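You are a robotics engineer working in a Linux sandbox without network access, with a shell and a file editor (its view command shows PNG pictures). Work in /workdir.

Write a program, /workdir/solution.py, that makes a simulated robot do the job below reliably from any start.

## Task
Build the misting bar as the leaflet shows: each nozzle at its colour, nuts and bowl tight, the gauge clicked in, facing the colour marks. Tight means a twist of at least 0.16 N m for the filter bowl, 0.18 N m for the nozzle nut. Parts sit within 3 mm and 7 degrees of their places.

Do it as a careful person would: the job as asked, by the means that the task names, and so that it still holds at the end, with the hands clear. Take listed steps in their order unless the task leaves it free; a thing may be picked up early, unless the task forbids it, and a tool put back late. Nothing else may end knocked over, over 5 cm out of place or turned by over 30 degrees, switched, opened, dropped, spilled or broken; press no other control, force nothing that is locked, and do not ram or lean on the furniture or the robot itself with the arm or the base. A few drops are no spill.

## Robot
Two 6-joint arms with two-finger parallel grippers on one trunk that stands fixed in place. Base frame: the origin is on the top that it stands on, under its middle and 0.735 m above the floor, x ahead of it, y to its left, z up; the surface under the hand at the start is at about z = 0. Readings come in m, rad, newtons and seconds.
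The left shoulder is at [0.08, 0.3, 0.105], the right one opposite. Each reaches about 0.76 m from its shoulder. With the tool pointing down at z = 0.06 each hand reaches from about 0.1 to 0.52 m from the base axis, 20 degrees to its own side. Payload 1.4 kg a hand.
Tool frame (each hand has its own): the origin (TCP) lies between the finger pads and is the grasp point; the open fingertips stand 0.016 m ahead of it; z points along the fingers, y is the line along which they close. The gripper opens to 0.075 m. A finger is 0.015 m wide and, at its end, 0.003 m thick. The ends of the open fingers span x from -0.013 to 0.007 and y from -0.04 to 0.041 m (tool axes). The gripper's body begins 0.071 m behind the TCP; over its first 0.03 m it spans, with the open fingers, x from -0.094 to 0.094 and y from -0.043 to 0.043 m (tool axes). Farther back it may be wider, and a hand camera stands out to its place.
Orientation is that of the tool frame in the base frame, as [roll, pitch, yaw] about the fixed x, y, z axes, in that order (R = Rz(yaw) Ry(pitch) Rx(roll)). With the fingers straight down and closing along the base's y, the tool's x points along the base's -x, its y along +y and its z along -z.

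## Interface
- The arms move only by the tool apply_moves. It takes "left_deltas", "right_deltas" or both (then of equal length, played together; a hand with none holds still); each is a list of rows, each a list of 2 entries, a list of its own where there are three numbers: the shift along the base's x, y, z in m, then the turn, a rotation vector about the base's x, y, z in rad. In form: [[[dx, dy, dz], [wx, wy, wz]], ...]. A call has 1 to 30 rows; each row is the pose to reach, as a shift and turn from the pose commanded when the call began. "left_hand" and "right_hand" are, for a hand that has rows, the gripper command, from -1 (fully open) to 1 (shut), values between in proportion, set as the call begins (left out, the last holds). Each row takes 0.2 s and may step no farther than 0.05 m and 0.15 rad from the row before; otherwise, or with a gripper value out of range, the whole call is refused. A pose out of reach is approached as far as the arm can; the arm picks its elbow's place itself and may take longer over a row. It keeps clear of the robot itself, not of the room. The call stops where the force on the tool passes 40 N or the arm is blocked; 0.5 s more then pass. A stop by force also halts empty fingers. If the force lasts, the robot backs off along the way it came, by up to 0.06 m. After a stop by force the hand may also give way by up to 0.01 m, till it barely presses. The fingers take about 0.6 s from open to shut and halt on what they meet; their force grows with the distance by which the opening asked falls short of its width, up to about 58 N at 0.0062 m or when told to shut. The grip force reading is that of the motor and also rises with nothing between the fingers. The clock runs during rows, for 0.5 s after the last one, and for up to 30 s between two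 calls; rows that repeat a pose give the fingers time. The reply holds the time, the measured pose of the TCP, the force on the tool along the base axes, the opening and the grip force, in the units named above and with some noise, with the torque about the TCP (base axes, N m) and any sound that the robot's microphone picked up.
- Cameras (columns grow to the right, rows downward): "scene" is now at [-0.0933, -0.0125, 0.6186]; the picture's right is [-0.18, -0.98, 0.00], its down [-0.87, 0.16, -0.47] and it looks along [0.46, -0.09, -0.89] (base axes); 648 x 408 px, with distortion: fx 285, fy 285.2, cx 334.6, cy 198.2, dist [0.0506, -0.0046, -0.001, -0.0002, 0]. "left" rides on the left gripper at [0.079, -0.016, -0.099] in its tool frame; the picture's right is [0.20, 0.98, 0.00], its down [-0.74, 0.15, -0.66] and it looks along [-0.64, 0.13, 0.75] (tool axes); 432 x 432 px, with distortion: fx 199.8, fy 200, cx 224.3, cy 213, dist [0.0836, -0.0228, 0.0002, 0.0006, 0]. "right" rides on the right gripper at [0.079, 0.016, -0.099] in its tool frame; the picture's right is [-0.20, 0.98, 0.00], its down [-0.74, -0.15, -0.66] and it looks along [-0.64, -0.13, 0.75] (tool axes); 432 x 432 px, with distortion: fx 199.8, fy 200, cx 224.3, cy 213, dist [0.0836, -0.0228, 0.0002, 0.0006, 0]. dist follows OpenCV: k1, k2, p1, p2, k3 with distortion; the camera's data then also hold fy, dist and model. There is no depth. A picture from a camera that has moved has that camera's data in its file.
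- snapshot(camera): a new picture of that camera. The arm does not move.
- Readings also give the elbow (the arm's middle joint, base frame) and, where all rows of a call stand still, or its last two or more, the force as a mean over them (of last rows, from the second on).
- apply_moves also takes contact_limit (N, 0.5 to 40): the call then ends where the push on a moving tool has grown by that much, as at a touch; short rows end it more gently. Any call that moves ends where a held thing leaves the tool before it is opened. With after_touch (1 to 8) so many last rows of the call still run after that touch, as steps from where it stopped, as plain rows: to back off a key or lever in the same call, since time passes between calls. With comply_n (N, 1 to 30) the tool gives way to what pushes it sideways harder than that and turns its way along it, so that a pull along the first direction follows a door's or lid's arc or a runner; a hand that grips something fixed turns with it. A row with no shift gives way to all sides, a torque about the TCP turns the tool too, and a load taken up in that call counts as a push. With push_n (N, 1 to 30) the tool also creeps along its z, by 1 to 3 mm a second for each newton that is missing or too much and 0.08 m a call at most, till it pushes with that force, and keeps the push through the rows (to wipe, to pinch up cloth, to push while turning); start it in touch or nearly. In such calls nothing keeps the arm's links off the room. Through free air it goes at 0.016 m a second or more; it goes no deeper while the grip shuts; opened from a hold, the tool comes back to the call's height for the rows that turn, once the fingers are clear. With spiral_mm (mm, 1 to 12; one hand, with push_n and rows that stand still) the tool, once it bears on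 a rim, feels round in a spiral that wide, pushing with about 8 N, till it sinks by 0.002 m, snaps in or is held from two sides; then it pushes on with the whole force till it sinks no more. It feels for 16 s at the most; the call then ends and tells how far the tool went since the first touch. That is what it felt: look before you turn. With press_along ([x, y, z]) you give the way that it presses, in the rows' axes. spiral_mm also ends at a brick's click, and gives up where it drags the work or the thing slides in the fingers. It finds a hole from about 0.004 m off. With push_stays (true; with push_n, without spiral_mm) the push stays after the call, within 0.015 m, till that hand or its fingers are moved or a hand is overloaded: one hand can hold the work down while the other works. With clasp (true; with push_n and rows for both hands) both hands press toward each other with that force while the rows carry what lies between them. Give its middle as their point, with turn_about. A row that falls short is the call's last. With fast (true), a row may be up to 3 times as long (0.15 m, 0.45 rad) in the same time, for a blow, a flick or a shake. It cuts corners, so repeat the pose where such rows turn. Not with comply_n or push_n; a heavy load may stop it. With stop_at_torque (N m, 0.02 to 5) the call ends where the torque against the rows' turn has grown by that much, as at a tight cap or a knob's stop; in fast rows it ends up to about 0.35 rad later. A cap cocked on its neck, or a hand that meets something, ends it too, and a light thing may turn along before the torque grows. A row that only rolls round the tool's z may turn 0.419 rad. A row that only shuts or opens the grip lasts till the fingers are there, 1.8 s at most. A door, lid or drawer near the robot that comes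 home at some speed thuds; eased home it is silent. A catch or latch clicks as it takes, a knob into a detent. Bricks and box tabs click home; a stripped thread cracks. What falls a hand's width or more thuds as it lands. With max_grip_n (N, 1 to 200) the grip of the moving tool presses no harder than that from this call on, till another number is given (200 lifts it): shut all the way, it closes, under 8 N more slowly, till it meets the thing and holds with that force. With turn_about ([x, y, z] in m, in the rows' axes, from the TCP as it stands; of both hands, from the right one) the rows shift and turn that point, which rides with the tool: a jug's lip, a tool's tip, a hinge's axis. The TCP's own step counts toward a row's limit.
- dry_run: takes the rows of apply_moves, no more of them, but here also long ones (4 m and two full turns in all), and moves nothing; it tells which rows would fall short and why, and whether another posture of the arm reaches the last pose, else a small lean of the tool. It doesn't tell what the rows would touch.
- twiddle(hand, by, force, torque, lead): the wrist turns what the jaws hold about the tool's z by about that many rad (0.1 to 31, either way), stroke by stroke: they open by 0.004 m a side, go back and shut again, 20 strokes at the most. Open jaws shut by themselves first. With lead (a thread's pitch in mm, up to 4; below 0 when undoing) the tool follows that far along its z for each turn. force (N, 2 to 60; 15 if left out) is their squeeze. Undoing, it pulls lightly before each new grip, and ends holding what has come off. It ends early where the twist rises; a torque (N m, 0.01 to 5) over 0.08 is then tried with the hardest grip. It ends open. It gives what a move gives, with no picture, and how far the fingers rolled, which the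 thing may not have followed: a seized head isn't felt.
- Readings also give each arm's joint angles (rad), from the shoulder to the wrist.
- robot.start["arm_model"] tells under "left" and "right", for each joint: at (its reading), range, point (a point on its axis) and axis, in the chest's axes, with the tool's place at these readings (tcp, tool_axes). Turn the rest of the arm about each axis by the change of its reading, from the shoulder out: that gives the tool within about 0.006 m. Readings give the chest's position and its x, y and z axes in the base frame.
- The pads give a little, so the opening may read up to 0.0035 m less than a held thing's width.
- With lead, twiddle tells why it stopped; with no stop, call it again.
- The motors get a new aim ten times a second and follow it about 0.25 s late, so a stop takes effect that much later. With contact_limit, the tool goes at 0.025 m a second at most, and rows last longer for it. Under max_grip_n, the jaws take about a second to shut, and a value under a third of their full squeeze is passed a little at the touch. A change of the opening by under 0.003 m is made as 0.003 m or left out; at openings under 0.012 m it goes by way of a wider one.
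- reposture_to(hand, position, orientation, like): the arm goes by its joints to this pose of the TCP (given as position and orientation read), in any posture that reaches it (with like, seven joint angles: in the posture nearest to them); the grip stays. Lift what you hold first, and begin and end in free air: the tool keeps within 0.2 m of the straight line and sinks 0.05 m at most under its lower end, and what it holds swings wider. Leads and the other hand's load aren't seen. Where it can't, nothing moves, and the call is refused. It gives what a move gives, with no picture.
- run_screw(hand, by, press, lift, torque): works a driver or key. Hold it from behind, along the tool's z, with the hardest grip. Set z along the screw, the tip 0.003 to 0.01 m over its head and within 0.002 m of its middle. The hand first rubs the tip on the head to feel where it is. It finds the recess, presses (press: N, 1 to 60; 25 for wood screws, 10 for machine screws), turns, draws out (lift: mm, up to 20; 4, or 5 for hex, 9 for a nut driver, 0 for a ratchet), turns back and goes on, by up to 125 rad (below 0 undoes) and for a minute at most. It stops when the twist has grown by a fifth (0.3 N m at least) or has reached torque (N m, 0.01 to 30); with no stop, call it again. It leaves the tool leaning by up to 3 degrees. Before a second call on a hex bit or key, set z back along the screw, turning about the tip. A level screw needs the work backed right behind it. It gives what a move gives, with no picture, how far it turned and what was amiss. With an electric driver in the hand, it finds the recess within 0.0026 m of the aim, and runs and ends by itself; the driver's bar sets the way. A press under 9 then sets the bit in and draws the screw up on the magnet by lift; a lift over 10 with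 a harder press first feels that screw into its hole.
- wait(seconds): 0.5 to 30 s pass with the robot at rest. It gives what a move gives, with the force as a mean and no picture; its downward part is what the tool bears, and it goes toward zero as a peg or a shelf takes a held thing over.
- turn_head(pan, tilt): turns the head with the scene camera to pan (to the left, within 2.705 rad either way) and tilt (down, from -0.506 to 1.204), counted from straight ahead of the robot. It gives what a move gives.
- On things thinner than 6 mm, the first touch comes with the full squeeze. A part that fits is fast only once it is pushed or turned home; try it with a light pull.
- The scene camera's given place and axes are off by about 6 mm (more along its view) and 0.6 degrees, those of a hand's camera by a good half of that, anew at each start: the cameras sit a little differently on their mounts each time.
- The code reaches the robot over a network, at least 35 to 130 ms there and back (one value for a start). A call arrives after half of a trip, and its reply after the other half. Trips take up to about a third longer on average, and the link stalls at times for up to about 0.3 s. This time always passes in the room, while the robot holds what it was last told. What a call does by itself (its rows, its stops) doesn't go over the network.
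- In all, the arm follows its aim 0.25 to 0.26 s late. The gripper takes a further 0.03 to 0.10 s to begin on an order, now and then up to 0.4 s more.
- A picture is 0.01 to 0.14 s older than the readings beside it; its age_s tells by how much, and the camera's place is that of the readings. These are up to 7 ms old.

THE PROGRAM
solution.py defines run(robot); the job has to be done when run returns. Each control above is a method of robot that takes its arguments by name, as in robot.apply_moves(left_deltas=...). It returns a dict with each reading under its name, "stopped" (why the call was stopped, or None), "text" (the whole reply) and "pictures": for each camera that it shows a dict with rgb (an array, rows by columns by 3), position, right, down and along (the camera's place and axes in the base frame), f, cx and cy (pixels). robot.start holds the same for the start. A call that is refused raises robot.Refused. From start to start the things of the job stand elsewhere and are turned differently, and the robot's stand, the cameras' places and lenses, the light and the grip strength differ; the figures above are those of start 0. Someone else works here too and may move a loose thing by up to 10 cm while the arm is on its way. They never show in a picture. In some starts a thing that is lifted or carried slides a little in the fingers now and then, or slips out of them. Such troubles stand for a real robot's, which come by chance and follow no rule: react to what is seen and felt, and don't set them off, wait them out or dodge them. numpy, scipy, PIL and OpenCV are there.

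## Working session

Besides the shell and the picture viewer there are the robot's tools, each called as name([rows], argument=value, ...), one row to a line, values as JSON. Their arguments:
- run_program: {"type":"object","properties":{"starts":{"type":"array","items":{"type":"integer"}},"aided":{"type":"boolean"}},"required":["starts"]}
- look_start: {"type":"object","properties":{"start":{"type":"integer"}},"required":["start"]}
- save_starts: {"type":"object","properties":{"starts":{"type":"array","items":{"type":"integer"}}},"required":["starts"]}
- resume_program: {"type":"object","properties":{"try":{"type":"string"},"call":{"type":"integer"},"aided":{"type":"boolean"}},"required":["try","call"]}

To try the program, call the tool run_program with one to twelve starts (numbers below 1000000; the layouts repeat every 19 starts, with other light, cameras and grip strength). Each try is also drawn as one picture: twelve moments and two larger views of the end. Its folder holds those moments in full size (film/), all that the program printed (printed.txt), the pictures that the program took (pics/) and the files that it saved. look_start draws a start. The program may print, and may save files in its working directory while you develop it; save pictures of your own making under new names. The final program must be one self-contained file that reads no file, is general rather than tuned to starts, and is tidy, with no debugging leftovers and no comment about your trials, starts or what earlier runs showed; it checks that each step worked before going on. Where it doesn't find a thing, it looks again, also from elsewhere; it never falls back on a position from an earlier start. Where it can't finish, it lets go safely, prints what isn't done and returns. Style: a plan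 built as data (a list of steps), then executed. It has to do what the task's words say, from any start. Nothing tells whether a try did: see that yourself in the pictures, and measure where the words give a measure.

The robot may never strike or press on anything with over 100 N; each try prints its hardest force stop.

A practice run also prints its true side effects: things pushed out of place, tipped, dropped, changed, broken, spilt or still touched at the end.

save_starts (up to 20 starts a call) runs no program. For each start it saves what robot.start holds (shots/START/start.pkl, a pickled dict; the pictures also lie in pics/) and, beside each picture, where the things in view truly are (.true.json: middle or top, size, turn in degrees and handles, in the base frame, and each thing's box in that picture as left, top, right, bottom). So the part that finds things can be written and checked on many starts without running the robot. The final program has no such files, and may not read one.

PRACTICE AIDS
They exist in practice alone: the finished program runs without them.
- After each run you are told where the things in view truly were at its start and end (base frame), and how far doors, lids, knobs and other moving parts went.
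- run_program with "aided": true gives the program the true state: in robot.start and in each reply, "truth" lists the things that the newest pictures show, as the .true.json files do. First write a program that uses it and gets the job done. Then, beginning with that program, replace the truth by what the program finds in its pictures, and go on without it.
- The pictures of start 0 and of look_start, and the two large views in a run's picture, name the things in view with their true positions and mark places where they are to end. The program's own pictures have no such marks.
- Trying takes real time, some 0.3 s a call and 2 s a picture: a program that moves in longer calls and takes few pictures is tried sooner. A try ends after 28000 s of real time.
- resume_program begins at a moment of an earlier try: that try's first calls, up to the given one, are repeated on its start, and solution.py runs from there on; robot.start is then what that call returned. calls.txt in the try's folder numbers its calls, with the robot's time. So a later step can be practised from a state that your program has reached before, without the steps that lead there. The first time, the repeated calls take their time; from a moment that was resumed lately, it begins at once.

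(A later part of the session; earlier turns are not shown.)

```bash
cd /workdir; cat src/ma_hands.py
```

```text
from m9_scout import *  # dev

# ---------------------------------------------------------------- taking and putting parts

PAD = np.array([0.001, 0, 0.01])


def moved_with(kind, tool, before, after):
    """The tool pose that holds a part at the pose after as this one holds it at the pose before."""
    centre = before.inv(tool(PAD))[2] * Z
    turn = turn_onto(before.axis, after.axis) if kind.round else after.R @ before.R.T
    return tool.turned(turn, before(centre)).shifted(after(centre) - before(centre))


class Handler(Scout):
    """Picks parts up, checks how they sit in the fingers, and puts them down or into holes."""

    @staticmethod
    def above(arm, tool, lift, rise):
        """Joint angles of the tool lifted straight up as far as it goes, and swung up to the whole rise."""
        path = arm.line(tool, tool.shifted(lift * Z))
        if not len(path):
            raise Setback(f"the {arm.hand} arm cannot reach that far")
        return np.vstack([arm.rig.swung(path[-1], PAD, tool(PAD)[2] + rise), path[::-1]])

    def withdraw(self, arm, rise):
        """Takes the hand straight up, as far as the arm has room."""
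        tool, terrain = arm.tool, self.bench.terrain()
        now, swung = self.planner.body_room(arm, np.array([arm.links, arm.rig.swung(arm.links, PAD, tool(PAD)[2] + rise)]), terrain)
        least = min(now, 0) - 0.006
        if tool.p[2] > 0.07 and swung > least:
            arm.swing(PAD, tool(PAD)[2] + rise, 0.008)
        else:
            way = self.above(arm, tool, min(rise, 0.025), rise)[::-1]
            arm.follow(way[np.cumprod(self.planner.body_room(arm, way, terrain) > least) > 0], 0.2)

    def approach(self, arm, part, tool, opening):
        """Brings the hand over the part and its pose up to date. Returns the tool pose that takes it as planned,
        or None if it has moved too far for that."""
        bench, before, middle, perch = self.bench, part.pose, part.middle, part.perch
        self.travel(arm, self.above(arm, tool, 0.02, 0.035)[0], opening)
        view, world = bench.look(arm), bench.world(part)
        bench.calibrate(arm, [view], sigmas=(0.002,) * 3 + (0.008,) * 3)
        if bench.finder.follow_up(part, view, world) < 1.2:
            shot(view, [part], f"doubt {part.sure:.2f}", part.middle)  # dev
            again = bench.finder.identify([part.kind], middle, [view], world, 0.02)
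            if again and again.sure > part.sure + 0.05:
                part.pose, part.sure, part.perch = again.pose, again.sure, None
        shot(view, [part], f"recheck {part.sure:.2f}", part.middle)  # dev
        compare(f"recheck {part.sure:.2f}", part)  # dev
        if part.sure < 0.7:
            part.pose, part.perch = before, perch
            fit = bench.finder.refine(part, [view], world)
            if presence(part, fit, [view], world) < 0.45 or norm(part.middle - middle) > 0.005:
                bench.parts.remove(part)
        bench.audit(view)
        if part not in bench.parts:
            raise Setback(f"the {part.kind.name} is not where it was", middle)
        turn = angle_between(part.pose.axis, before.axis) if part.kind.round else norm(part.pose.minus(before)[3:])
        tool = moved_with(part.kind, tool, before, part.pose)
        if norm(part.middle - middle) < 0.014 and turn < 14 * DEG and joint_room(arm.rig.joints(tool)) > 0.02:
            return tool
        log("!!! has moved")  # dev
        return None

    def pick(self, arm, part, tool, width, opening):
        """Takes the part with the tool at this pose, as corrected by a last look, and lifts it."""
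        bench, kind, before = self.bench, part.kind, part.pose
        way = self.above(arm, tool, 0.02, 0.03)
        if min(self.planner.hand_room(arm, way, opening, bench.terrain(part)).min(),
               self.planner.body_room(arm, way, bench.terrain(part), leeway=1.0).min()) < -0.005:
            raise Setback(f"there is no room for the fingers at the {kind.name}")
        slope = arm.rig.slopes(way[-1], PAD)[:, 1]
        hover = np.clip(0.004 * abs(slope[2]) / norm(slope[:2]), 0.004, 0.01)
        arm.follow(np.vstack([way[:-3], arm.rig.swung(way[-1], PAD, tool(PAD)[2] + hover)]), 0.2)
        view = bench.look(arm)
        fit = bench.finder.refine(part, [view], bench.world(part), ((4, 3), (2, 2)))
        shot(view, [part], f"last {fit.quality:.2f} {fit.count}", part.middle)  # dev
        compare(f"last {fit.quality:.2f}", part)  # dev
        if fit.quality < 0.4:
            part.pose = before
        tool = moved_with(kind, tool, before, part.pose)
        arm.trim(PAD, tool(PAD), 0.0011, 2)
        left = arm.sink(PAD, tool(PAD)[2])
        log("pick at", mm(arm.tool(PAD) - tool(PAD)), (rotvec(arm.tool.R @ tool.R.T) / DEG).round(1))  # dev
        held = arm.tool.inv @ part.pose
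        if left < 0.0045:
            arm.grip(0, 4, max_grip_n=kind.squeeze)
        log("gripped", arm.width, width)  # dev
        if not -0.004 < arm.width - width < 0.003:
            arm.grip(opening)
            self.withdraw(arm, 0.03)
            raise Setback(f"the fingers missed the {kind.name}", part.middle)
        centre, spindle = held(held.inv(PAD)[2] * Z), held.R[:, 2 if kind.round else 0]
        if kind.ends and abs(spindle[1]) > 0.85:
            centre, squared = held(width / 2 * Z), unit(spindle * Y)
        else:
            squared = unit(spindle * [1, 0, 1])
        held = held.turned(turn_onto(spindle, squared), centre).shifted(-Y * centre[1])
        arm.part, arm.in_hand, arm.as_gripped, arm.holding, arm.clearest = part, held, held, arm.width, 0.85
        bench.parts.remove(part)
        part.seat = part.perch = None
        self.withdraw(arm, 0.03)
        if not self.measure_hold(arm, bench.look(arm), True):
            print(f"the {kind.name} is hard to see between the fingers")

    def measure_hold(self, arm, view, fresh=False):
        """Measures how the part sits between the fingers. Returns whether the picture showed it.

        Unless it is fresh from the grip, a part that has moved has most likely slid along its own axis."""
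        part, tool, world, before = arm.part, arm.tool, self.bench.world(), arm.in_hand
        upward = unit(before.axis * [1, 0, 1] - 0.001 * Z)
        sideways = np.cross(Y, upward)
        axes = tool.R @ np.array([sideways, Y, upward]).T
        shifts = (0.0018, 0.0004, 0.0013) if fresh else (0.0008, 0.0004, 0.0025)
        turns = ({STRAINER: 0.06, GAUGE: 0.08, BOWL: 0.03}.get(part.kind, 0.015), 0.06, 0.02)

        def fitted(start, anchor, reaches=(4, 3, 2, 2), gap=1.5):
            body = Body(part.model, tool @ start, shadowed=True)
            prior = prior_about(tool(PAD), body.pose.p, shifts + turns, axes)
            fit = fit_body(body, [view], world, prior, reaches, tool @ anchor, gap)
            return fit.quality * min(fit.count / 40, 1), tool.inv @ body.pose

        def moved(pose):
            return norm(pose(part.model.points) - before(part.model.points), axis=1).mean()

        def worth(found):
            return found[0] - 10 * moved(found[1])

        quality, held = fitted(before, arm.as_gripped)
        if quality < arm.clearest - 0.1 or moved(held) > 0.002:
            log("   doubt hold %.2f" % quality, mm(moved(held)))  # dev
            slides = [*itertools.product((0, -5, 5), repeat=2), (-10, 0), (0, -9), (0, 9)]
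            starts = [before.turned(about(Y, tip * DEG), PAD).shifted((up * upward + side * sideways) * MM)
                      for tip in (0, -11, 11) for up, side in slides]
            starts += [before.turned(about(sideways, 3 * skew * turns[0]), PAD) for skew in (-1, 1)]
            rough = sorted((fitted(start, start, (5, 2), 2.5) for start in starts), key=worth)[-3:]
            other, slid = max((fitted(start, start) for _, start in rough), key=worth)
            if other > max(quality + 0.12, 0.5):
                quality, held, arm.as_gripped = other, slid, slid
            arm.clearest = np.clip(quality + 0.03, 0.6, arm.clearest)
        if quality > 0.35:
            arm.in_hand = held
            arm.as_gripped = held if fresh else arm.as_gripped
        part.pose = tool @ arm.in_hand
        change, S.q = held.minus(before), quality  # dev
        shot(view, [Body(part.model, part.pose, shadowed=True)], f"held {quality:.2f}", part.middle, 0.04)  # dev
        compare(f"held {quality:.2f} {mm(change[:3])} {(change[3:] / DEG).round(1)}", part)  # dev
        return quality > 0.35

    def let_go(self, arm, part, pose, rise=0.03):
        """Opens the fingers, notes that the part is now at this pose, and takes the hand up."""
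        arm.part, part.pose = None, pose
        self.bench.parts.append(part)
        arm.grip(min(arm.width + 0.013, arm.OPEN))
        self.withdraw(arm, rise)

    def put_pose(self, arm, station):
        tool = self.planner.put_pose(arm, station, self.bench.terrain())
        if tool is None:
            raise Setback(f"the {arm.part.kind.name} cannot be put there as it is held")
        return tool

    def put_down(self, arm, station):
        """Sets the held part on the board."""
        bench, part = self.bench, arm.part
        self.travel(arm, self.above(arm, self.put_pose(arm, station), 0.015, 0.025)[0])
        view = bench.look(arm)
        self.measure_hold(arm, view)
        tool = self.put_pose(arm, station)
        way = self.above(arm, tool, 0.015, 0.02)
        self.travel(arm, way[0])
        arm.follow(way[:-1], 0.15)
        points = arm.in_hand(part.model.points)
        lowest = points[tool(points)[:, 2].argmin()]
        left = arm.sink(lowest, tool(lowest)[2] - 0.005, 1.0, 0.004)
        log("put down", mm(left - 0.005), "tip %.0f" % (angle_between((arm.tool @ arm.in_hand).axis, Z) / DEG))  # dev
        shift = (arm.tool @ arm.in_hand)(part.model.centre) - station.pose(part.model.centre)
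        self.let_go(arm, part, station.pose.shifted(shift * [1, 1, 0]))

    def sight_hole(self, arm, hole):
        """Measures the held part and the hole in one picture. Returns the picture and the mouth's place."""
        view = self.bench.look(arm)
        self.measure_hold(arm, view)
        seen = self.bench.sight(hole.body, view, [arm.part])
        if hole.body is self.bench.bar and (seen is None or norm(seen.pose(hole.mouth) - hole.body.pose(hole.mouth)) > 0.006):
            raise Setback("the bar has moved", bar_moved=True)
        seen = seen or hole.body
        shot(view, [arm.part, seen], "hover", seen.pose(hole.mouth), 0.03, 256)  # dev
        return view, seen.pose(hole.mouth)

    def line_up(self, arm, hole, height, offset, tolerance):
        """Hovers with the foot at this height over the hole, where a swing takes it in. Returns the mouth's place."""
        mouth = hole.body.pose(hole.mouth)
        for look in range(3):
            above = arm.tool(arm.in_hand.p)[2] - mouth[2] - height
            if abs(above) > 0.0015:
                arm.swing(arm.in_hand.p, mouth[2] + height)
                arm.rest()
            mouth = self.sight_hole(arm, hole)[1]
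            miss = arm.miss(arm.in_hand.p, mouth + offset)
            log("  line up", mm(miss), mm(arm.tool(arm.in_hand.p)[2] - mouth[2]), "tip %.1f" % (arm.part.tip / DEG))  # dev
            if norm(miss) < tolerance * (1 + look / 3) or look == 2:
                break
            arm.trim(arm.in_hand.p, mouth + offset, 0.7 * tolerance)
        return mouth

    def bring_over(self, arm, station):
        """Carries the held part over a hole, so that it comes to stand as planned when it swings down to the mouth."""
        bench, hole = self.bench, station.hole
        for _ in range(3):
            mouth = hole.body.pose(hole.mouth)
            tool = self.put_pose(arm, station)
            meant, landing = tool @ arm.in_hand, arm.line(tool, tool.shifted(hole.depth * Z))[-1]
            self.travel(arm, arm.rig.swung(landing, arm.in_hand.p, mouth[2] + hole.hovers[0] + 0.01))
            view, mouth = self.sight_hole(arm, hole)
            if hole.under and bench.gone(hole.under, view, 0.4):
                raise Setback(f"the {hole.under.kind.name} has left its place", mouth)
            landed = arm.rig.tool(arm.rig.swung(arm.links, arm.in_hand.p, mouth[2])) @ arm.in_hand
            turn = angle_between(landed.axis, meant.axis) if arm.part.kind.round else norm(landed.minus(meant)[3:])
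            log("  over", mm(landed.p - mouth), "turn %.1f" % (turn / DEG), "lean %.0f" % (angle_between(meant.axis, Z) / DEG), "tool %.0f" % (angle_between(tool.axis, -Z) / DEG))  # dev
            if turn < 3 * DEG + station.slack / 3 and norm(landed.p - mouth) < 0.007:
                return

    def feed(self, arm, station, mouth, needed):
        """Lowers the held part's foot into a hole, feeling for it if it meets the rim. Returns whether it is in."""
        foot, reach, caught = arm.in_hand.p, max(station.hole.depth + 0.001, needed + 0.0015), False
        for _ in range(3):
            sunk = reach - arm.sink(foot, mouth[2] - reach, 2.0, 0.0045)
            log("  sunk", mm(sunk), mm(arm.tool(foot) - mouth), "bearing %.1f" % arm.bearing, caught)  # dev
            if sunk > needed - 0.0035 * caught:
                return True
            caught = station.filling and arm.scrub(foot, 0.0028)
            if not caught:
                break
        return False

    def enter(self, arm, station, needed):
        """Feeds the held part's foot into a hole, at least this deep."""
        hole = station.hole
        self.bring_over(arm, station)
        for height in hole.hovers[:-1]:
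            self.line_up(arm, hole, height, np.zeros(3), 0.0015)
        for tap in range(5):
            offset = about(Z, 2.1 * tap) @ X * 0.002 * (tap > 1)
            mouth = self.line_up(arm, hole, hole.hovers[-1], offset, 0.8 * hole.play)
            log("  tap", tap)  # dev
            if self.feed(arm, station, mouth, needed):
                self.sight_hole(arm, hole)  # dev
                return
            view, mouth = self.sight_hole(arm, hole)
            foot = arm.tool(arm.in_hand.p)
            along = (foot - view.pose.p) * (mouth[2] - foot[2]) / (foot - view.pose.p)[2]
            log("  touch", mm(foot - mouth), mm(along))  # dev
            if norm(along) < 0.005 and len(hole.hovers) == 1 and station.filling:
                arm.in_hand = arm.as_gripped = arm.in_hand.shifted(along @ arm.tool.R)
        self.withdraw(arm, hole.hovers[0] + 0.01)
        raise Setback(f"the {arm.part.kind.name} does not go in")

    def set_aside(self, arm, station):
        """Leaves the held part at a station on its way."""
        if station.hole:
            self.enter(arm, station, 0.6 * station.hole.depth - 0.009 * np.sin(station.slack))
            self.let_go(arm, arm.part, station.pose)
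        else:
            self.put_down(arm, station)

    def fetch(self, part, goal, shunned):
        """Returns the arm that holds the part fit for the goal, after putting it down and taking it anew if need be."""
        for _ in range(8):
            way = self.planner.way(part, goal, self.bench.waystations(part), self.bench.terrain(part), shunned)
            if way is None:
                self.bench.parts.remove(part)
                raise Setback(f"there is no way to take the {part.kind.name}", part.middle)
            arm, tool, width, opening, station = way
            log("--- leg", arm.hand, "tilt %.0f" % (grasps_of(part.kind).tilt[S.grasp[0]] / DEG), "style", grasps_of(part.kind).style[S.grasp[0]], S.grasp[1:], "total %.1f" % S.total, arm.rig.joints(tool).round(2), "goal" if station is goal else (mm(station.pose.p), bool(station.hole)))  # dev
            shunned.append((arm, tool))
            tool = self.approach(arm, part, tool, opening)
            if tool is None:
                shunned.pop()
                continue
            self.pick(arm, part, tool, width, opening)
            if station is goal:
                return arm
            self.set_aside(arm, station)
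            shunned.clear()
        raise Setback(f"the {part.kind.name} does not come to lie as needed")

    def locate(self, part, place, views, leaning):
        """Fits a part to the views, at or above this place on the bar, and also leaning there if asked.
        Returns how well the views bear it out."""
        world, fits = self.bench.world(), []
        starts = [(place.shifted(rise * Z), 10 * rise) for rise in (0, 0.004, 0.009)]
        starts += [(place.turned(about(about(Z, way) @ X, 16 * DEG), place.p).shifted(0.003 * Z), 0.15)
                   for way in np.arange(6) * np.pi / 3 if leaning]
        for part.pose, doubt in starts:
            fit = fit_body(part, views, world, stiffness((0.0015, 0.0015, 0.004, 0.06, 0.06, 0.2)), (5, 3, 2, 2), gap=1.5)
            fits.append((presence(part, fit, views, world) - doubt, part.pose))
        quality, part.pose = max(fits, key=lambda f: f[0])
        return quality

    def inspect(self, arm, part, seat, leeway):
        """Looks at a part that should be at this seat on the bar, and from other sides while in doubt.
        Returns how well the pictures bear it out, and whether it sits right, give or take the leeway in height."""
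        bench, place, taken, views, verdict = self.bench, self.bench.bar.pose @ seat, [], [], None
        for look in range(3):
            part.pose = place
            view = bench.look(arm) if arm and not look else self.look_at(part.middle, taken, arm and [arm])
            taken += [view] * bool(view)
            seen = view and bench.sight(bench.bar, view)
            if seen and norm(seen.pose(seat.p) - place.p) < 0.006:
                view.carry(bench.bar.pose @ seen.pose.inv @ view.pose)
                views.append(view)
            if views:
                quality, off = self.locate(part, place, views, len(views) > 1), part.pose.minus(place)
                verdict = quality, (norm(off[:2]) < 0.0025 and abs(off[2]) < leeway
                                    and norm(off[3:5] if part.kind.round else off[3:]) < 6.5 * DEG)
                shot(views[-1], [part], f"inspect {quality:.2f}", part.middle)  # dev
                compare(f"inspect {len(views)} {quality:.2f} {mm(off[:3])} {verdict[1]}", part)  # dev
                if verdict[1] and quality > 0.5 or len(views) > 1 and quality < 0.1:
                    break
        if verdict is None:
            raise Setback("the bar has moved", bar_moved=True)
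        return verdict

    def come_over(self, arm, part, tools, opening):
        """Brings the hand over a part on the bar. Returns the tool poses as corrected by a look at the bar."""
        bench = self.bench
        self.make_way(arm, arm.rig.joints(tools))
        self.travel(arm, self.above(arm, tools[0], 0, 0.04)[0], opening)
        seen = bench.sight(bench.bar, bench.look(arm))
        if seen is None or norm(seen.pose(part.seat.p) - bench.bar.pose(part.seat.p)) > 0.006:
            raise Setback("the bar has moved", bar_moved=True)
        return tools.shifted(seen.pose(part.seat.p) - bench.bar.pose(part.seat.p))

    def twist(self, arm, part, tools, squeeze, pace, limit):
        """Grips a part at the first tool pose, turns it through the others unless the twist grows to the limit,
        and lets go. Returns how far the fingers rolled and the twist at the end."""
        width, start = part.kind.turning[0] * MM, tools[0](PAD)
        log("  at", mm(arm.tool(PAD) - start))  # dev
        arm.trim(PAD, start, 0.002, 2)
        if abs(arm.tool(PAD)[2] - start[2]) > 0.003:
            arm.swing(PAD, start[2])
        arm.grip(0, max_grip_n=squeeze)
        held, roll = -0.004 < arm.width - width < 0.003, arm.q[5]
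        stopped = held and arm.follow(arm.rig.joints(tools), pace, (-2.5 * Z, PAD), stop_at_torque=limit)
        rolled, twist = abs(arm.q[5] - roll), np.inf if stopped else arm.moment[2]
        log("  stroke", squeeze, arm.width, "turned %.0f" % (rolled / DEG), mm(arm.tool(PAD) - tools[-1](PAD)), arm.force, arm.moment, twist)  # dev
        arm.grip(width + 0.014)
        if not held:
            self.withdraw(arm, 0.04)
            raise Setback(f"the fingers lost the {part.kind.name}", part.middle)
        return rolled, twist

    def screw(self, part, torque, most):
        """Runs a part down its thread with a light grip, then tightens it slowly with a firm one until the twist
        is this torque above that of free turning. Returns the arm and how far it turned, or None after the most."""
        bench, (width, _, light, firm) = self.bench, part.kind.turning
        stroke = self.planner.stroke(part.kind, bench.bar.pose(part.seat.p) - 0.003 * Z, bench.terrain(part))
        if stroke is None:
            raise Setback(f"there is no room to turn the {part.kind.name}")
        arm, tools = stroke
        log("stroke", arm.hand, 5 * len(tools.p), "tilt %.0f" % (angle_between(tools.axis[0], -Z) / DEG))  # dev
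        tools = self.come_over(arm, part, tools, width * MM + 0.014)
        rolls, middle = arm.rig.joints(tools)[:, 5], len(tools.p) // 2
        arm.follow(arm.rig.joints(tools[:1]), 0.2)
        turned, idle, drift, seated, tight = 0.0, 0.18, np.zeros(3), False, False
        for count in range(40):
            first, now = (middle - 3) * seated, abs(rolls - arm.q[5]).argmin()
            way = tools[np.linspace(now, first, abs(now - first) + 1).astype(int)]
            if count and seated:
                arm.follow(arm.rig.joints(way), 0.7)
            elif count:
                arm.follow(arm.rig.joints(way.shifted(-np.linspace(0 * drift, drift, len(way.p)))))
                drift = np.clip(drift + 0.8 * (arm.tool(PAD) - tools[0](PAD)) * (now > middle), -0.006, 0.006)
            if seated:
                rolled, twist = self.twist(arm, part, tools[first:first + 7], firm, 0.2, idle + torque + 0.1)
            else:
                rolled, twist = self.twist(arm, part, tools, light, 1.0, torque)
            turned, idle = turned + rolled, np.clip(twist, 0.08, idle)
            tight, seated = seated and twist > idle + torque, twist > idle + torque / 2
            if tight or turned > most and not seated:
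                break
        self.withdraw(arm, 0.04)
        return arm, turned if tight else None

    def bear_down(self, arm, point, forces):
        """Presses a point of the tool straight down, harder and harder, until there is a click."""
        arm.clicked = False
        top = arm.tool(point)  # dev
        try:
            for force in itertools.takewhile(lambda _: not arm.clicked, forces):
                arm.send(np.tile(arm.q + arm.strain(arm.q, -force * Z, point), (2, 1)))
                log("  push", force, mm(arm.tool(point) - top), arm.force, arm.clicked)  # dev
        except Setback as setback:
            print(setback)
        arm.rest()
        return arm.clicked

    def push_in(self, arm, pose):
        """Turns the held part in its socket to face like this pose and pushes it in. Returns whether it clicked."""
        tool, foot = arm.tool, arm.in_hand.p
        turn = pose.minus(tool @ arm.in_hand)[5]
        log("  facing %.1f" % (turn / DEG))  # dev
        if abs(turn) > 1.5 * DEG:
            arm.follow(arm.line(tool, tool.turned(about(Z, turn), tool(foot))), 0.15)
        arm.grip(0, 2, max_grip_n=55)
        return self.bear_down(arm, foot, np.arange(8, 29, 4))

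    def press(self, part):
        """Presses on the gauge's rim with both fingertips until it clicks in."""
        bench, opening, tips = self.bench, 0.022, np.array([0.001, 0, 0.016])
        R = np.array([about(Z, spin * DEG) @ about(Y, tilt * DEG) @ DOWN for spin in (0, 180) for tilt in range(-30, 31, 5)])
        tools = bench.bar.pose @ part.seat @ Pose(0.062 * Z - R @ tips, R)
        costs = np.array([self.planner.rate(arm, tools, np.full(len(R), opening), Station(None, 0.0, gap=0.0),
                                            bench.terrain(part)) for arm in self.arms])
        if costs.min() == np.inf:
            raise Setback("the gauge's top is out of reach")
        a, best = np.unravel_index(costs.argmin(), costs.shape)
        arm = self.arms[a]
        rim = self.come_over(arm, part, tools[[best]], opening)[0](tips)
        arm.swing(tips, rim[2] + 0.008)
        arm.trim(tips, rim, 0.0012)
        left = arm.sink(tips, rim[2] - 0.006)
        log("  on rim", mm(arm.tool(tips) - rim))  # dev
        clicked = left > 0.002 and self.bear_down(arm, tips, np.arange(12, 37, 4))
        self.withdraw(arm, 0.035)
        if not clicked:
            raise Setback("the gauge does not click in", part.middle)
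```

```bash
cd /workdir; cat src/mb_job.py src/m9_scout.py
```

```text
from ma_hands import *  # dev
import traceback  # dev

# ---------------------------------------------------------------- the plan and its execution

@dataclass(eq=False)
class Step:
    """One part to be fitted. Heights are those of its foot over the table, in mm.

    y: its port along the bar. mouth: where it enters. release: where it is let go. rest: where it then stays.
    home: where it is when fastened. torque: the twist with which it is screwed down; without, it is clicked in.
    hovers: the heights over the mouth at which it is lined up. tilt: how far the tool may lean from its axis.
    under: the step whose part lies beneath it. The other fields tell how the work on it has gone."""
    name: str
    kind: Kind
    y: float
    mouth: float
    release: float
    rest: float
    home: float = None
    torque: float = 0.0
    hovers: tuple = (4,)
    tilt: float = 50
    under: "Step" = None
    part: Part = None
    turned: float = 0.0
    setbacks: int = 0
    reached: bool = False
    troubled: bool = False

    @property
    def leeway(self):
        """How much higher or lower than expected the part may rest."""
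        return 0.008 if self.home else 0.0025

    def seat(self, height):
        return Pose(np.array([0, self.y, height]) * MM)

    def station(self, bench):
        under = self.under and self.under.part
        centre = under.seat.p if under and under.kind is STRAINER else self.seat(0).p
        hole = Hole(bench.bar, np.r_[centre[:2], self.mouth * MM], (self.mouth - self.release) * MM,
                    tuple(height * MM for height in self.hovers), under=under)
        return Station(bench.bar.pose @ Pose(hole.mouth - hole.depth * Z), hole.depth, tilt=self.tilt * DEG, gap=0.011, hole=hole)


def make_plan(marks):
    """The leaflet's steps in their order. marks: the colours of the marks from the filter's end on."""
    screen = Step("screen in the filter head", SCREEN, FILTER_Y, PORT_TOP, 69, 68.5)
    bowl = Step("bowl screwed over the screen", BOWL, FILTER_Y, PORT_TOP, 76, 76.5, 69.5, 0.26, (47, 6), 20, screen)
    strainers = [Step(f"strainer in the {colour} port", STRAINER, y, PORT_TOP, 68, 62.8) for colour, y in zip(marks, PORT_Y)]
    nozzles = [Step(f"{colour} nozzle on its strainer", NOZZLES[colour], step.y, 83.6, 79.8, 79.8, tilt=35, under=step)
               for colour, step in zip(marks, strainers)]
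    nuts = [Step(f"nut screwed over the {colour} nozzle", NUT, step.y, PORT_TOP, 75.5, 75.5, 68.7, 0.26, (35, 13), 25, step)
            for colour, step in zip(marks, nozzles)]
    gauge = Step("gauge clicked in, facing the marks", GAUGE, GAUGE_Y, GAUGE_TOP, 65, 63, 62.5, tilt=35)
    return [screen, bowl, *strainers, *nozzles, *nuts, gauge]


class Job(Handler):
    """Carries the steps out, and tries each again from what the cameras show when it fails."""

    ATTEMPTS, THREAD = 10, 1200 * DEG

    def __init__(self, robot):
        super().__init__(robot)
        self.plan, self.setback, self.last_seen, self.shunned = [], None, None, []

    def seated(self, step):
        return step.part in self.bench.parts and step.part.seat is not None

    def done(self, step):
        return self.seated(step) and (step.part.fast or not step.home)

    def loose_part(self, step):
        """The loose part of the step's kind that lies best, looked for anew if none is known."""
        for search in (False, True):
            if search:
                self.search_again(step.kind, self.last_seen)
            parts = [part for part in self.bench.parts if part.kind is step.kind and not part.seat]
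            if parts:
                goal = self.bench.bar.pose(step.seat(step.rest).p)
                return min(parts, key=lambda part: norm(part.middle - goal) + 0.1 * part.tip)
        raise Setback(f"the {step.kind.name} is nowhere to be seen")

    def approve(self, arm, step, height, leeway, trust=0.25):
        """Sees that the step's part sits at this height, give or take the leeway. Returns whether it is there at all.

        trust: how little the pictures need to bear it out."""
        bench, part, wanted = self.bench, step.part, step.seat(height)
        quality, right = self.inspect(arm, part, wanted, leeway)
        if quality < trust:
            bench.parts.remove(part)
        elif quality > 0.42 and not right:
            part.seat, part.perch = None, part.pose
        else:
            part.seat = wanted.shifted(np.clip((bench.bar.pose.inv @ part.pose).p - wanted.p, -0.0006, 0.0006) * [1, 1, 0])
        bench.move_bar(bench.bar.pose)
        if part.perch:
            raise Setback(f"the {step.kind.name} does not sit right", part.middle)
        return quality >= trust

    def confirm(self, arm, step, height, leeway):
        if not self.approve(arm, step, height, leeway):
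            raise Setback(f"the {step.kind.name} is not in its place", step.part.middle)

    def adopt(self, step):
        """Looks whether a part that went missing during this step has come to rest at its seat."""
        step.part = Part(step.kind.model, self.bench.bar.pose @ step.seat(step.rest), kind=step.kind)
        self.bench.parts.append(step.part)
        try:
            return self.approve(None, step, step.rest, step.leeway, 0.45)
        finally:
            if not (step.part.seat or step.part.perch) and step.part in self.bench.parts:
                self.bench.parts.remove(step.part)

    def fit(self, step):
        """Brings a part to its seat."""
        if step.reached and step.kind in self.bench.missing() and self.adopt(step):
            return
        bench, goal, part = self.bench, step.station(self.bench), self.loose_part(step)
        arm = self.fetch(part, goal, self.shunned)
        step.reached = True
        self.enter(arm, goal, np.clip(goal.hole.depth - 0.0007, 0.0032, 0.005))
        clicked = step.kind is GAUGE and self.push_in(arm, goal.pose)
        step.part, step.turned, part.seat, part.fast = part, 0.0, step.seat(step.rest), clicked
        self.let_go(arm, part, bench.bar.pose @ part.seat, 0.035)
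        if clicked:
            self.settle(step)
        else:
            self.confirm(arm, step, step.rest, step.leeway)

    def fasten(self, step):
        """Screws or presses a part home."""
        if step.troubled:
            self.confirm(None, step, (step.rest + step.home) / 2, step.leeway + 0.003)
        if step.torque:
            arm, turned = self.screw(step.part, step.torque, 1.5 * self.THREAD)
            if turned is None:
                raise Setback(f"the {step.kind.name} does not come tight", step.part.middle)
            step.turned += turned
            if step.turned < self.THREAD / 2:
                self.confirm(arm, step, step.home, 0.005)
        else:
            self.press(step.part)
        self.settle(step)

    def settle(self, step):
        """Notes that the step's part is home."""
        step.part.fast, step.part.seat = True, step.seat(step.home)
        self.bench.move_bar(self.bench.bar.pose)

    def put_away(self, arm):
        """Sets down what the hand holds, at the first free place where it can."""
        standing, lying = self.bench.waystations(arm.part)
        stations = [Station(each.pose, slack=slack) for slack in (10 * DEG, 45 * DEG, 90 * DEG)
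                    for each in standing + lying if not each.hole]
        station = next((each for each in stations if self.planner.put_pose(arm, each, self.bench.terrain())), None)
        if station is None:
            raise Setback(f"there is no place to put the {arm.part.kind.name}")
        self.put_down(arm, station)

    def recover(self, setback):
        """Frees the hands and finds the bar again if it is in doubt."""
        self.last_seen = setback.place
        for arm in self.arms:
            if arm.shut and not arm.part:
                arm.grip(min(arm.width + 0.014, arm.OPEN))
            if self.planner.hand_room(arm, arm.links[None], arm.width, self.bench.terrain(), self.load(arm))[0] < 0.004:
                self.withdraw(arm, 0.035)
        if setback.bar_moved:
            self.follow_bar()
        for arm in self.arms:
            if arm.part:
                self.put_away(arm)

    def attempt(self, name, action):
        """Recovers from the last setback, if any, and does the action. Returns whether that went well."""
        try:
            if self.setback and self.plan:
                self.recover(self.setback)
            self.setback = None
            checkpoint(self, name)  # dev
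            action()
        except Exception as error:
            self.setback = error if isinstance(error, Setback) else Setback(str(error))
            log("!!!", error if isinstance(error, Setback) else traceback.format_exc())  # dev
            print(f"{name}: {error}")
        return self.setback is None

    def prepare(self):
        """Looks the bench over and makes the plan."""
        if any(self.attempt("survey", self.survey) for _ in range(3)):
            self.plan = make_plan(self.bench.marks)

    def work(self):
        """Goes on with the first step that is not done, until all are or one keeps failing."""
        while (step := next((step for step in self.plan if not self.done(step)), None)) and step.setbacks < self.ATTEMPTS:
            step.troubled = not self.attempt(step.name, lambda: (self.fasten if self.seated(step) else self.fit)(step))
            step.setbacks += step.troubled
            if not step.troubled:
                self.shunned.clear()

    def finish(self):
        """Sets down whatever is still held, raises the hands clear and tells what is not done."""
        for arm in self.arms if self.bench.bar else ():
            any(self.attempt("clearing the hands", lambda: self.retire(arm)) for _ in range(3))
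        undone = [step.name for step in self.plan if not self.done(step)] if self.plan else ["any of the steps"]
        print("Not done: " + "; ".join(undone) if undone else "The misting bar is built.")


def run(robot):
    cv2.setNumThreads(1)
    job = Job(robot)
    job.prepare()
    job.work()
    job.finish()
from m8_bench import *  # dev

# ---------------------------------------------------------------- moving about and looking for things

class Scout:
    """Takes the hands from place to place and to where their cameras show what is needed."""

    def __init__(self, robot):
        self.robot = robot
        self.arms = left, right = [Arm(robot, hand) for hand in SIDE]
        left.other, right.other = right, left
        self.bench, self.planner = Bench(robot, self.arms), Planner(self.arms)
        self.lookouts = self.planner.lookouts
        S.bench = self.bench  # dev

    @staticmethod
    def load(arm):
        return arm.in_hand(arm.part.model.points[::2]) if arm.part else None

    def go(self, arm, goal, width=None):
        """Takes the arm to these joint angles by a clear way. Returns whether there was one."""
        if not arm.aim_known:
            arm.anchor()
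        route = self.planner.route(arm, goal, max(width or 0, arm.width), self.bench.terrain(), self.load(arm))
        if route is not None:
            arm.follow(route, 0.9, width=width)
        return route is not None

    def retire(self, arm, postures=()):
        """Raises the arm out of the way, and most of all out of the way of these postures of the other arm."""
        apart = np.min([self.planner.apart(arm, HOMES, q) for q in [arm.other.q, *postures]], 0)
        room = self.planner.room(arm, HOMES, arm.width, self.bench.terrain(), self.load(arm), True)
        order = np.argsort(-np.minimum(apart, 0.1), kind="stable")
        for home in HOMES[order[room[order] > 0.007]]:
            if abs(arm.q - home).max() < 0.05 or self.go(arm, home):
                return
        raise Setback(f"the {arm.hand} arm cannot get out of the way")

    def make_way(self, arm, postures, distance=0.08):
        """Sends the other arm aside if it is nearer than this to any of these postures of the arm."""
        if self.planner.apart(arm, postures, arm.other.q).min() < distance:
            self.retire(arm.other, postures)

    def travel(self, arm, goal, width=None):
        """Takes the arm to these joint angles, after sending the other arm aside if need be."""
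        for distance in (0.08, np.inf):
            self.make_way(arm, np.linspace(arm.q, goal, 7), distance)
            if self.go(arm, goal, width):
                return
        raise Setback(f"no clear way for the {arm.hand} arm")

    def look_from_best(self, worths):
        """Takes a picture from the clear lookout that is worth most, less the way there; None if there is none."""
        offers, most = [], max(worth.max() for worth in worths.values())
        for arm, worth in worths.items():
            q = self.lookouts[arm]
            score = worth - 0.06 * most * abs(q - arm.q).max(1)
            order = np.argsort(-score)[:200]
            room = self.planner.room(arm, q[order], arm.OPEN, self.bench.terrain())
            offers += [(score[i], arm, q[i]) for i in order[(room > 0.016) & (worth[order] > 0)][:2]]
        for _, arm, q in sorted(offers, key=lambda offer: -offer[0]):
            try:
                self.travel(arm, q, arm.OPEN)
                return self.bench.look(arm)
            except Setback as setback:
                print(setback)
        return None

    def look_at(self, point, unlike=(), arms=None):
        """A close picture of a point, from another side than these views."""
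        worths = {}
        for arm in arms or self.arms:
            cameras = arm.rig.camera(self.lookouts[arm])
            worths[arm] = self.bench.sharpness(arm, cameras, point[None])[:, 0] * (1.3 - 2 * norm(cameras.p - point, axis=1))
            for view in unlike:
                worths[arm] *= np.clip(angle_between(cameras.p - point, view.pose.p - point) / (45 * DEG), 0.05, 1)
        return self.look_from_best(worths)

    def spot_bar(self):
        """The bar and its marks as the head sees them, after moving the arms and the head if need be."""
        found = find_bar(self.bench.overview())
        for pan, tilt in ((0, 1.1), (0.45, 1.0), (-0.3, 1.0), (0.2, 0.85)):
            if found:
                break
            for arm in self.arms:
                if self.bench.bar:
                    self.retire(arm)
                else:
                    arm.anchor(HOMES[0])
            self.robot.turn_head(pan=pan, tilt=tilt)
            found = find_bar(self.bench.overview())
        if not found:
            raise Setback("the bar is not in sight", bar_moved=True)
        log("bar", mm(found[0].pose.p), rotvec(found[0].pose.R) / DEG, found[1])  # dev
        return found

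    def follow_bar(self):
        """Finds the bar again on its board, first from the head and then from close by."""
        bench, views = self.bench, []
        for arm in self.arms:
            self.retire(arm)
        bench.move_bar(self.spot_bar()[0].pose)
        for _ in range(2):
            views += filter(None, [self.look_at(bench.bar.pose(np.array([-0.02, 0, 0.05])), views,
                                                [arm for arm in self.arms if not arm.part])])
        bar = Body(bench.bar.model, bench.bar.pose)
        fit = fit_body(bar, views, bench.world(), stiffness([0.01, 0.01, 1e-5, 1e-4, 1e-4, 0.1]), (14, 10, 6, 4, 3, 2))
        if fit.quality > 0.45:
            bench.move_bar(bar.pose)

    def ground(self):
        """Points all over the table where a part may lie, and how likely each is."""
        grid = np.array(list(itertools.product(range(-400, 200, 30), range(-470, 510, 30), [15]))) * MM
        ground = self.bench.board.pose(grid)
        free = Terrain(self.bench.fixtures).under(ground) < 0.03
        return ground[free], np.where((grid[free, 0] > -0.26) & (abs(grid[free, 1]) < 0.48), 1.0, 0.15)

    def shown(self, view, ground):
        """How well the view shows each point of the ground."""
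        rays = ground - view.pose.p
        open_ = view.cast(self.bench.world() + view.robot, unit(rays))[0] > norm(rays, axis=1) - 0.015
        return self.bench.sharpness(view.arm, view.pose[None], ground)[0] * open_

    def novelty(self, arm, views):
        """How unlike the postures of these views each lookout is."""
        novelty = np.ones(len(self.lookouts[arm]))
        for view in views:
            if view.arm is arm:
                off = (self.lookouts[arm] - view.links) / [0.6, 0.8, 0.8, 0.6, 0.5, 1.2]
                novelty *= 1 - 0.9 * np.exp(-(off**2).sum(1))
        return novelty

    def survey(self):
        """Calibrates each arm on the bar, then looks over the whole bench for the parts."""
        bench = self.bench
        bench.lay_out(*self.spot_bar())
        for arm in self.arms:
            arm.sightings.clear()
        along_bar = bench.bar.pose(np.array(list(itertools.product((-35, 10), range(-190, 190, 30), [50]))) * MM)
        views, (ground, unseen) = [], self.ground()
        for arm in self.arms:
            q = self.lookouts[arm]
            cameras, height = arm.rig.camera(q), forward(arm.hand, q).p[:, 2]
            of_bar, of_ground = (bench.sharpness(arm, cameras, points) for points in (along_bar, ground))
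            own = np.clip(0.6 + 4 * SIDE[arm.hand] * ground[:, 1], 0, 1)
            for _ in range(14):
                if len(arm.sightings) < 5:
                    worth = of_bar.mean(1) * (height > (0.125 if arm.sightings else 0.17)) * self.novelty(arm, views)
                else:
                    worth = of_ground @ np.float32(unseen * own) * self.novelty(arm, views)
                    if worth.max() < 4:
                        break
                view = self.look_from_best({arm: worth})
                if view:
                    views.append(view)
                    bench.calibrate(arm, [view], 32 if len(arm.sightings) < 3 else 12)
                    unseen *= 1 - self.shown(view, ground)
            bench.calibrate(arm, [view for view in views if view.arm is arm])
            if len(arm.sightings) < 4:
                raise Setback(f"the {arm.hand} arm could not be calibrated")
            log("rig", arm.rig.x[:6] / DEG, mm(arm.rig.x[6:12]), arm.rig.x[12:15] / DEG, mm(arm.rig.x[15:18]))  # dev
        bench.fixtures[0].pose = Pose(np.mean([arm.rig.base for arm in self.arms], 0) * [0.7, 0.7, 0])
        self.search(KIT, ground, unseen, views, bench.discover(views), 10)
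        bench.floor = 0.0

    def search(self, kinds, ground, unseen, views, doubtful, looks):
        """Looks at doubtful finds and at the unseen ground until no part of these kinds is missing."""
        bench, examined = self.bench, []
        sight = functools.lru_cache(None)(lambda arm: bench.sharpness(arm, arm.rig.camera(self.lookouts[arm]), ground))
        for _ in range(looks):
            wanted = [kind for kind in bench.missing() if kind in kinds]
            log("missing", [k.name for k in wanted], len(doubtful))  # dev
            if not wanted:
                return
            doubtful = [part for part in doubtful
                        if part.kind in wanted and sum(norm(part.middle - place) < 0.02 for place in examined) < 3]
            if doubtful:
                examined.append(doubtful.pop(0).middle)
                view = self.look_at(examined[-1], bench.sides(examined[-1], views, bench.world())[:2])
            else:
                view = self.look_from_best({arm: sight(arm) @ np.float32(unseen) * self.novelty(arm, views)
                                            for arm in self.arms})
            if view:
                unseen = unseen * (1 - 0.9 * self.shown(view, ground))
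                doubtful = bench.discover([view], views) + doubtful
                views = views[-20:] + [view]

    def search_again(self, kind, place=None):
        """Looks for a part that has gone missing, first around the place where it was last seen."""
        ground, unseen = self.ground()
        if place is not None:
            unseen = unseen * (0.1 + 1 / (1 + (norm((ground - place)[:, :2], axis=1) / 0.09) ** 4))
        self.search([kind], ground, unseen, [], [], 20)
```

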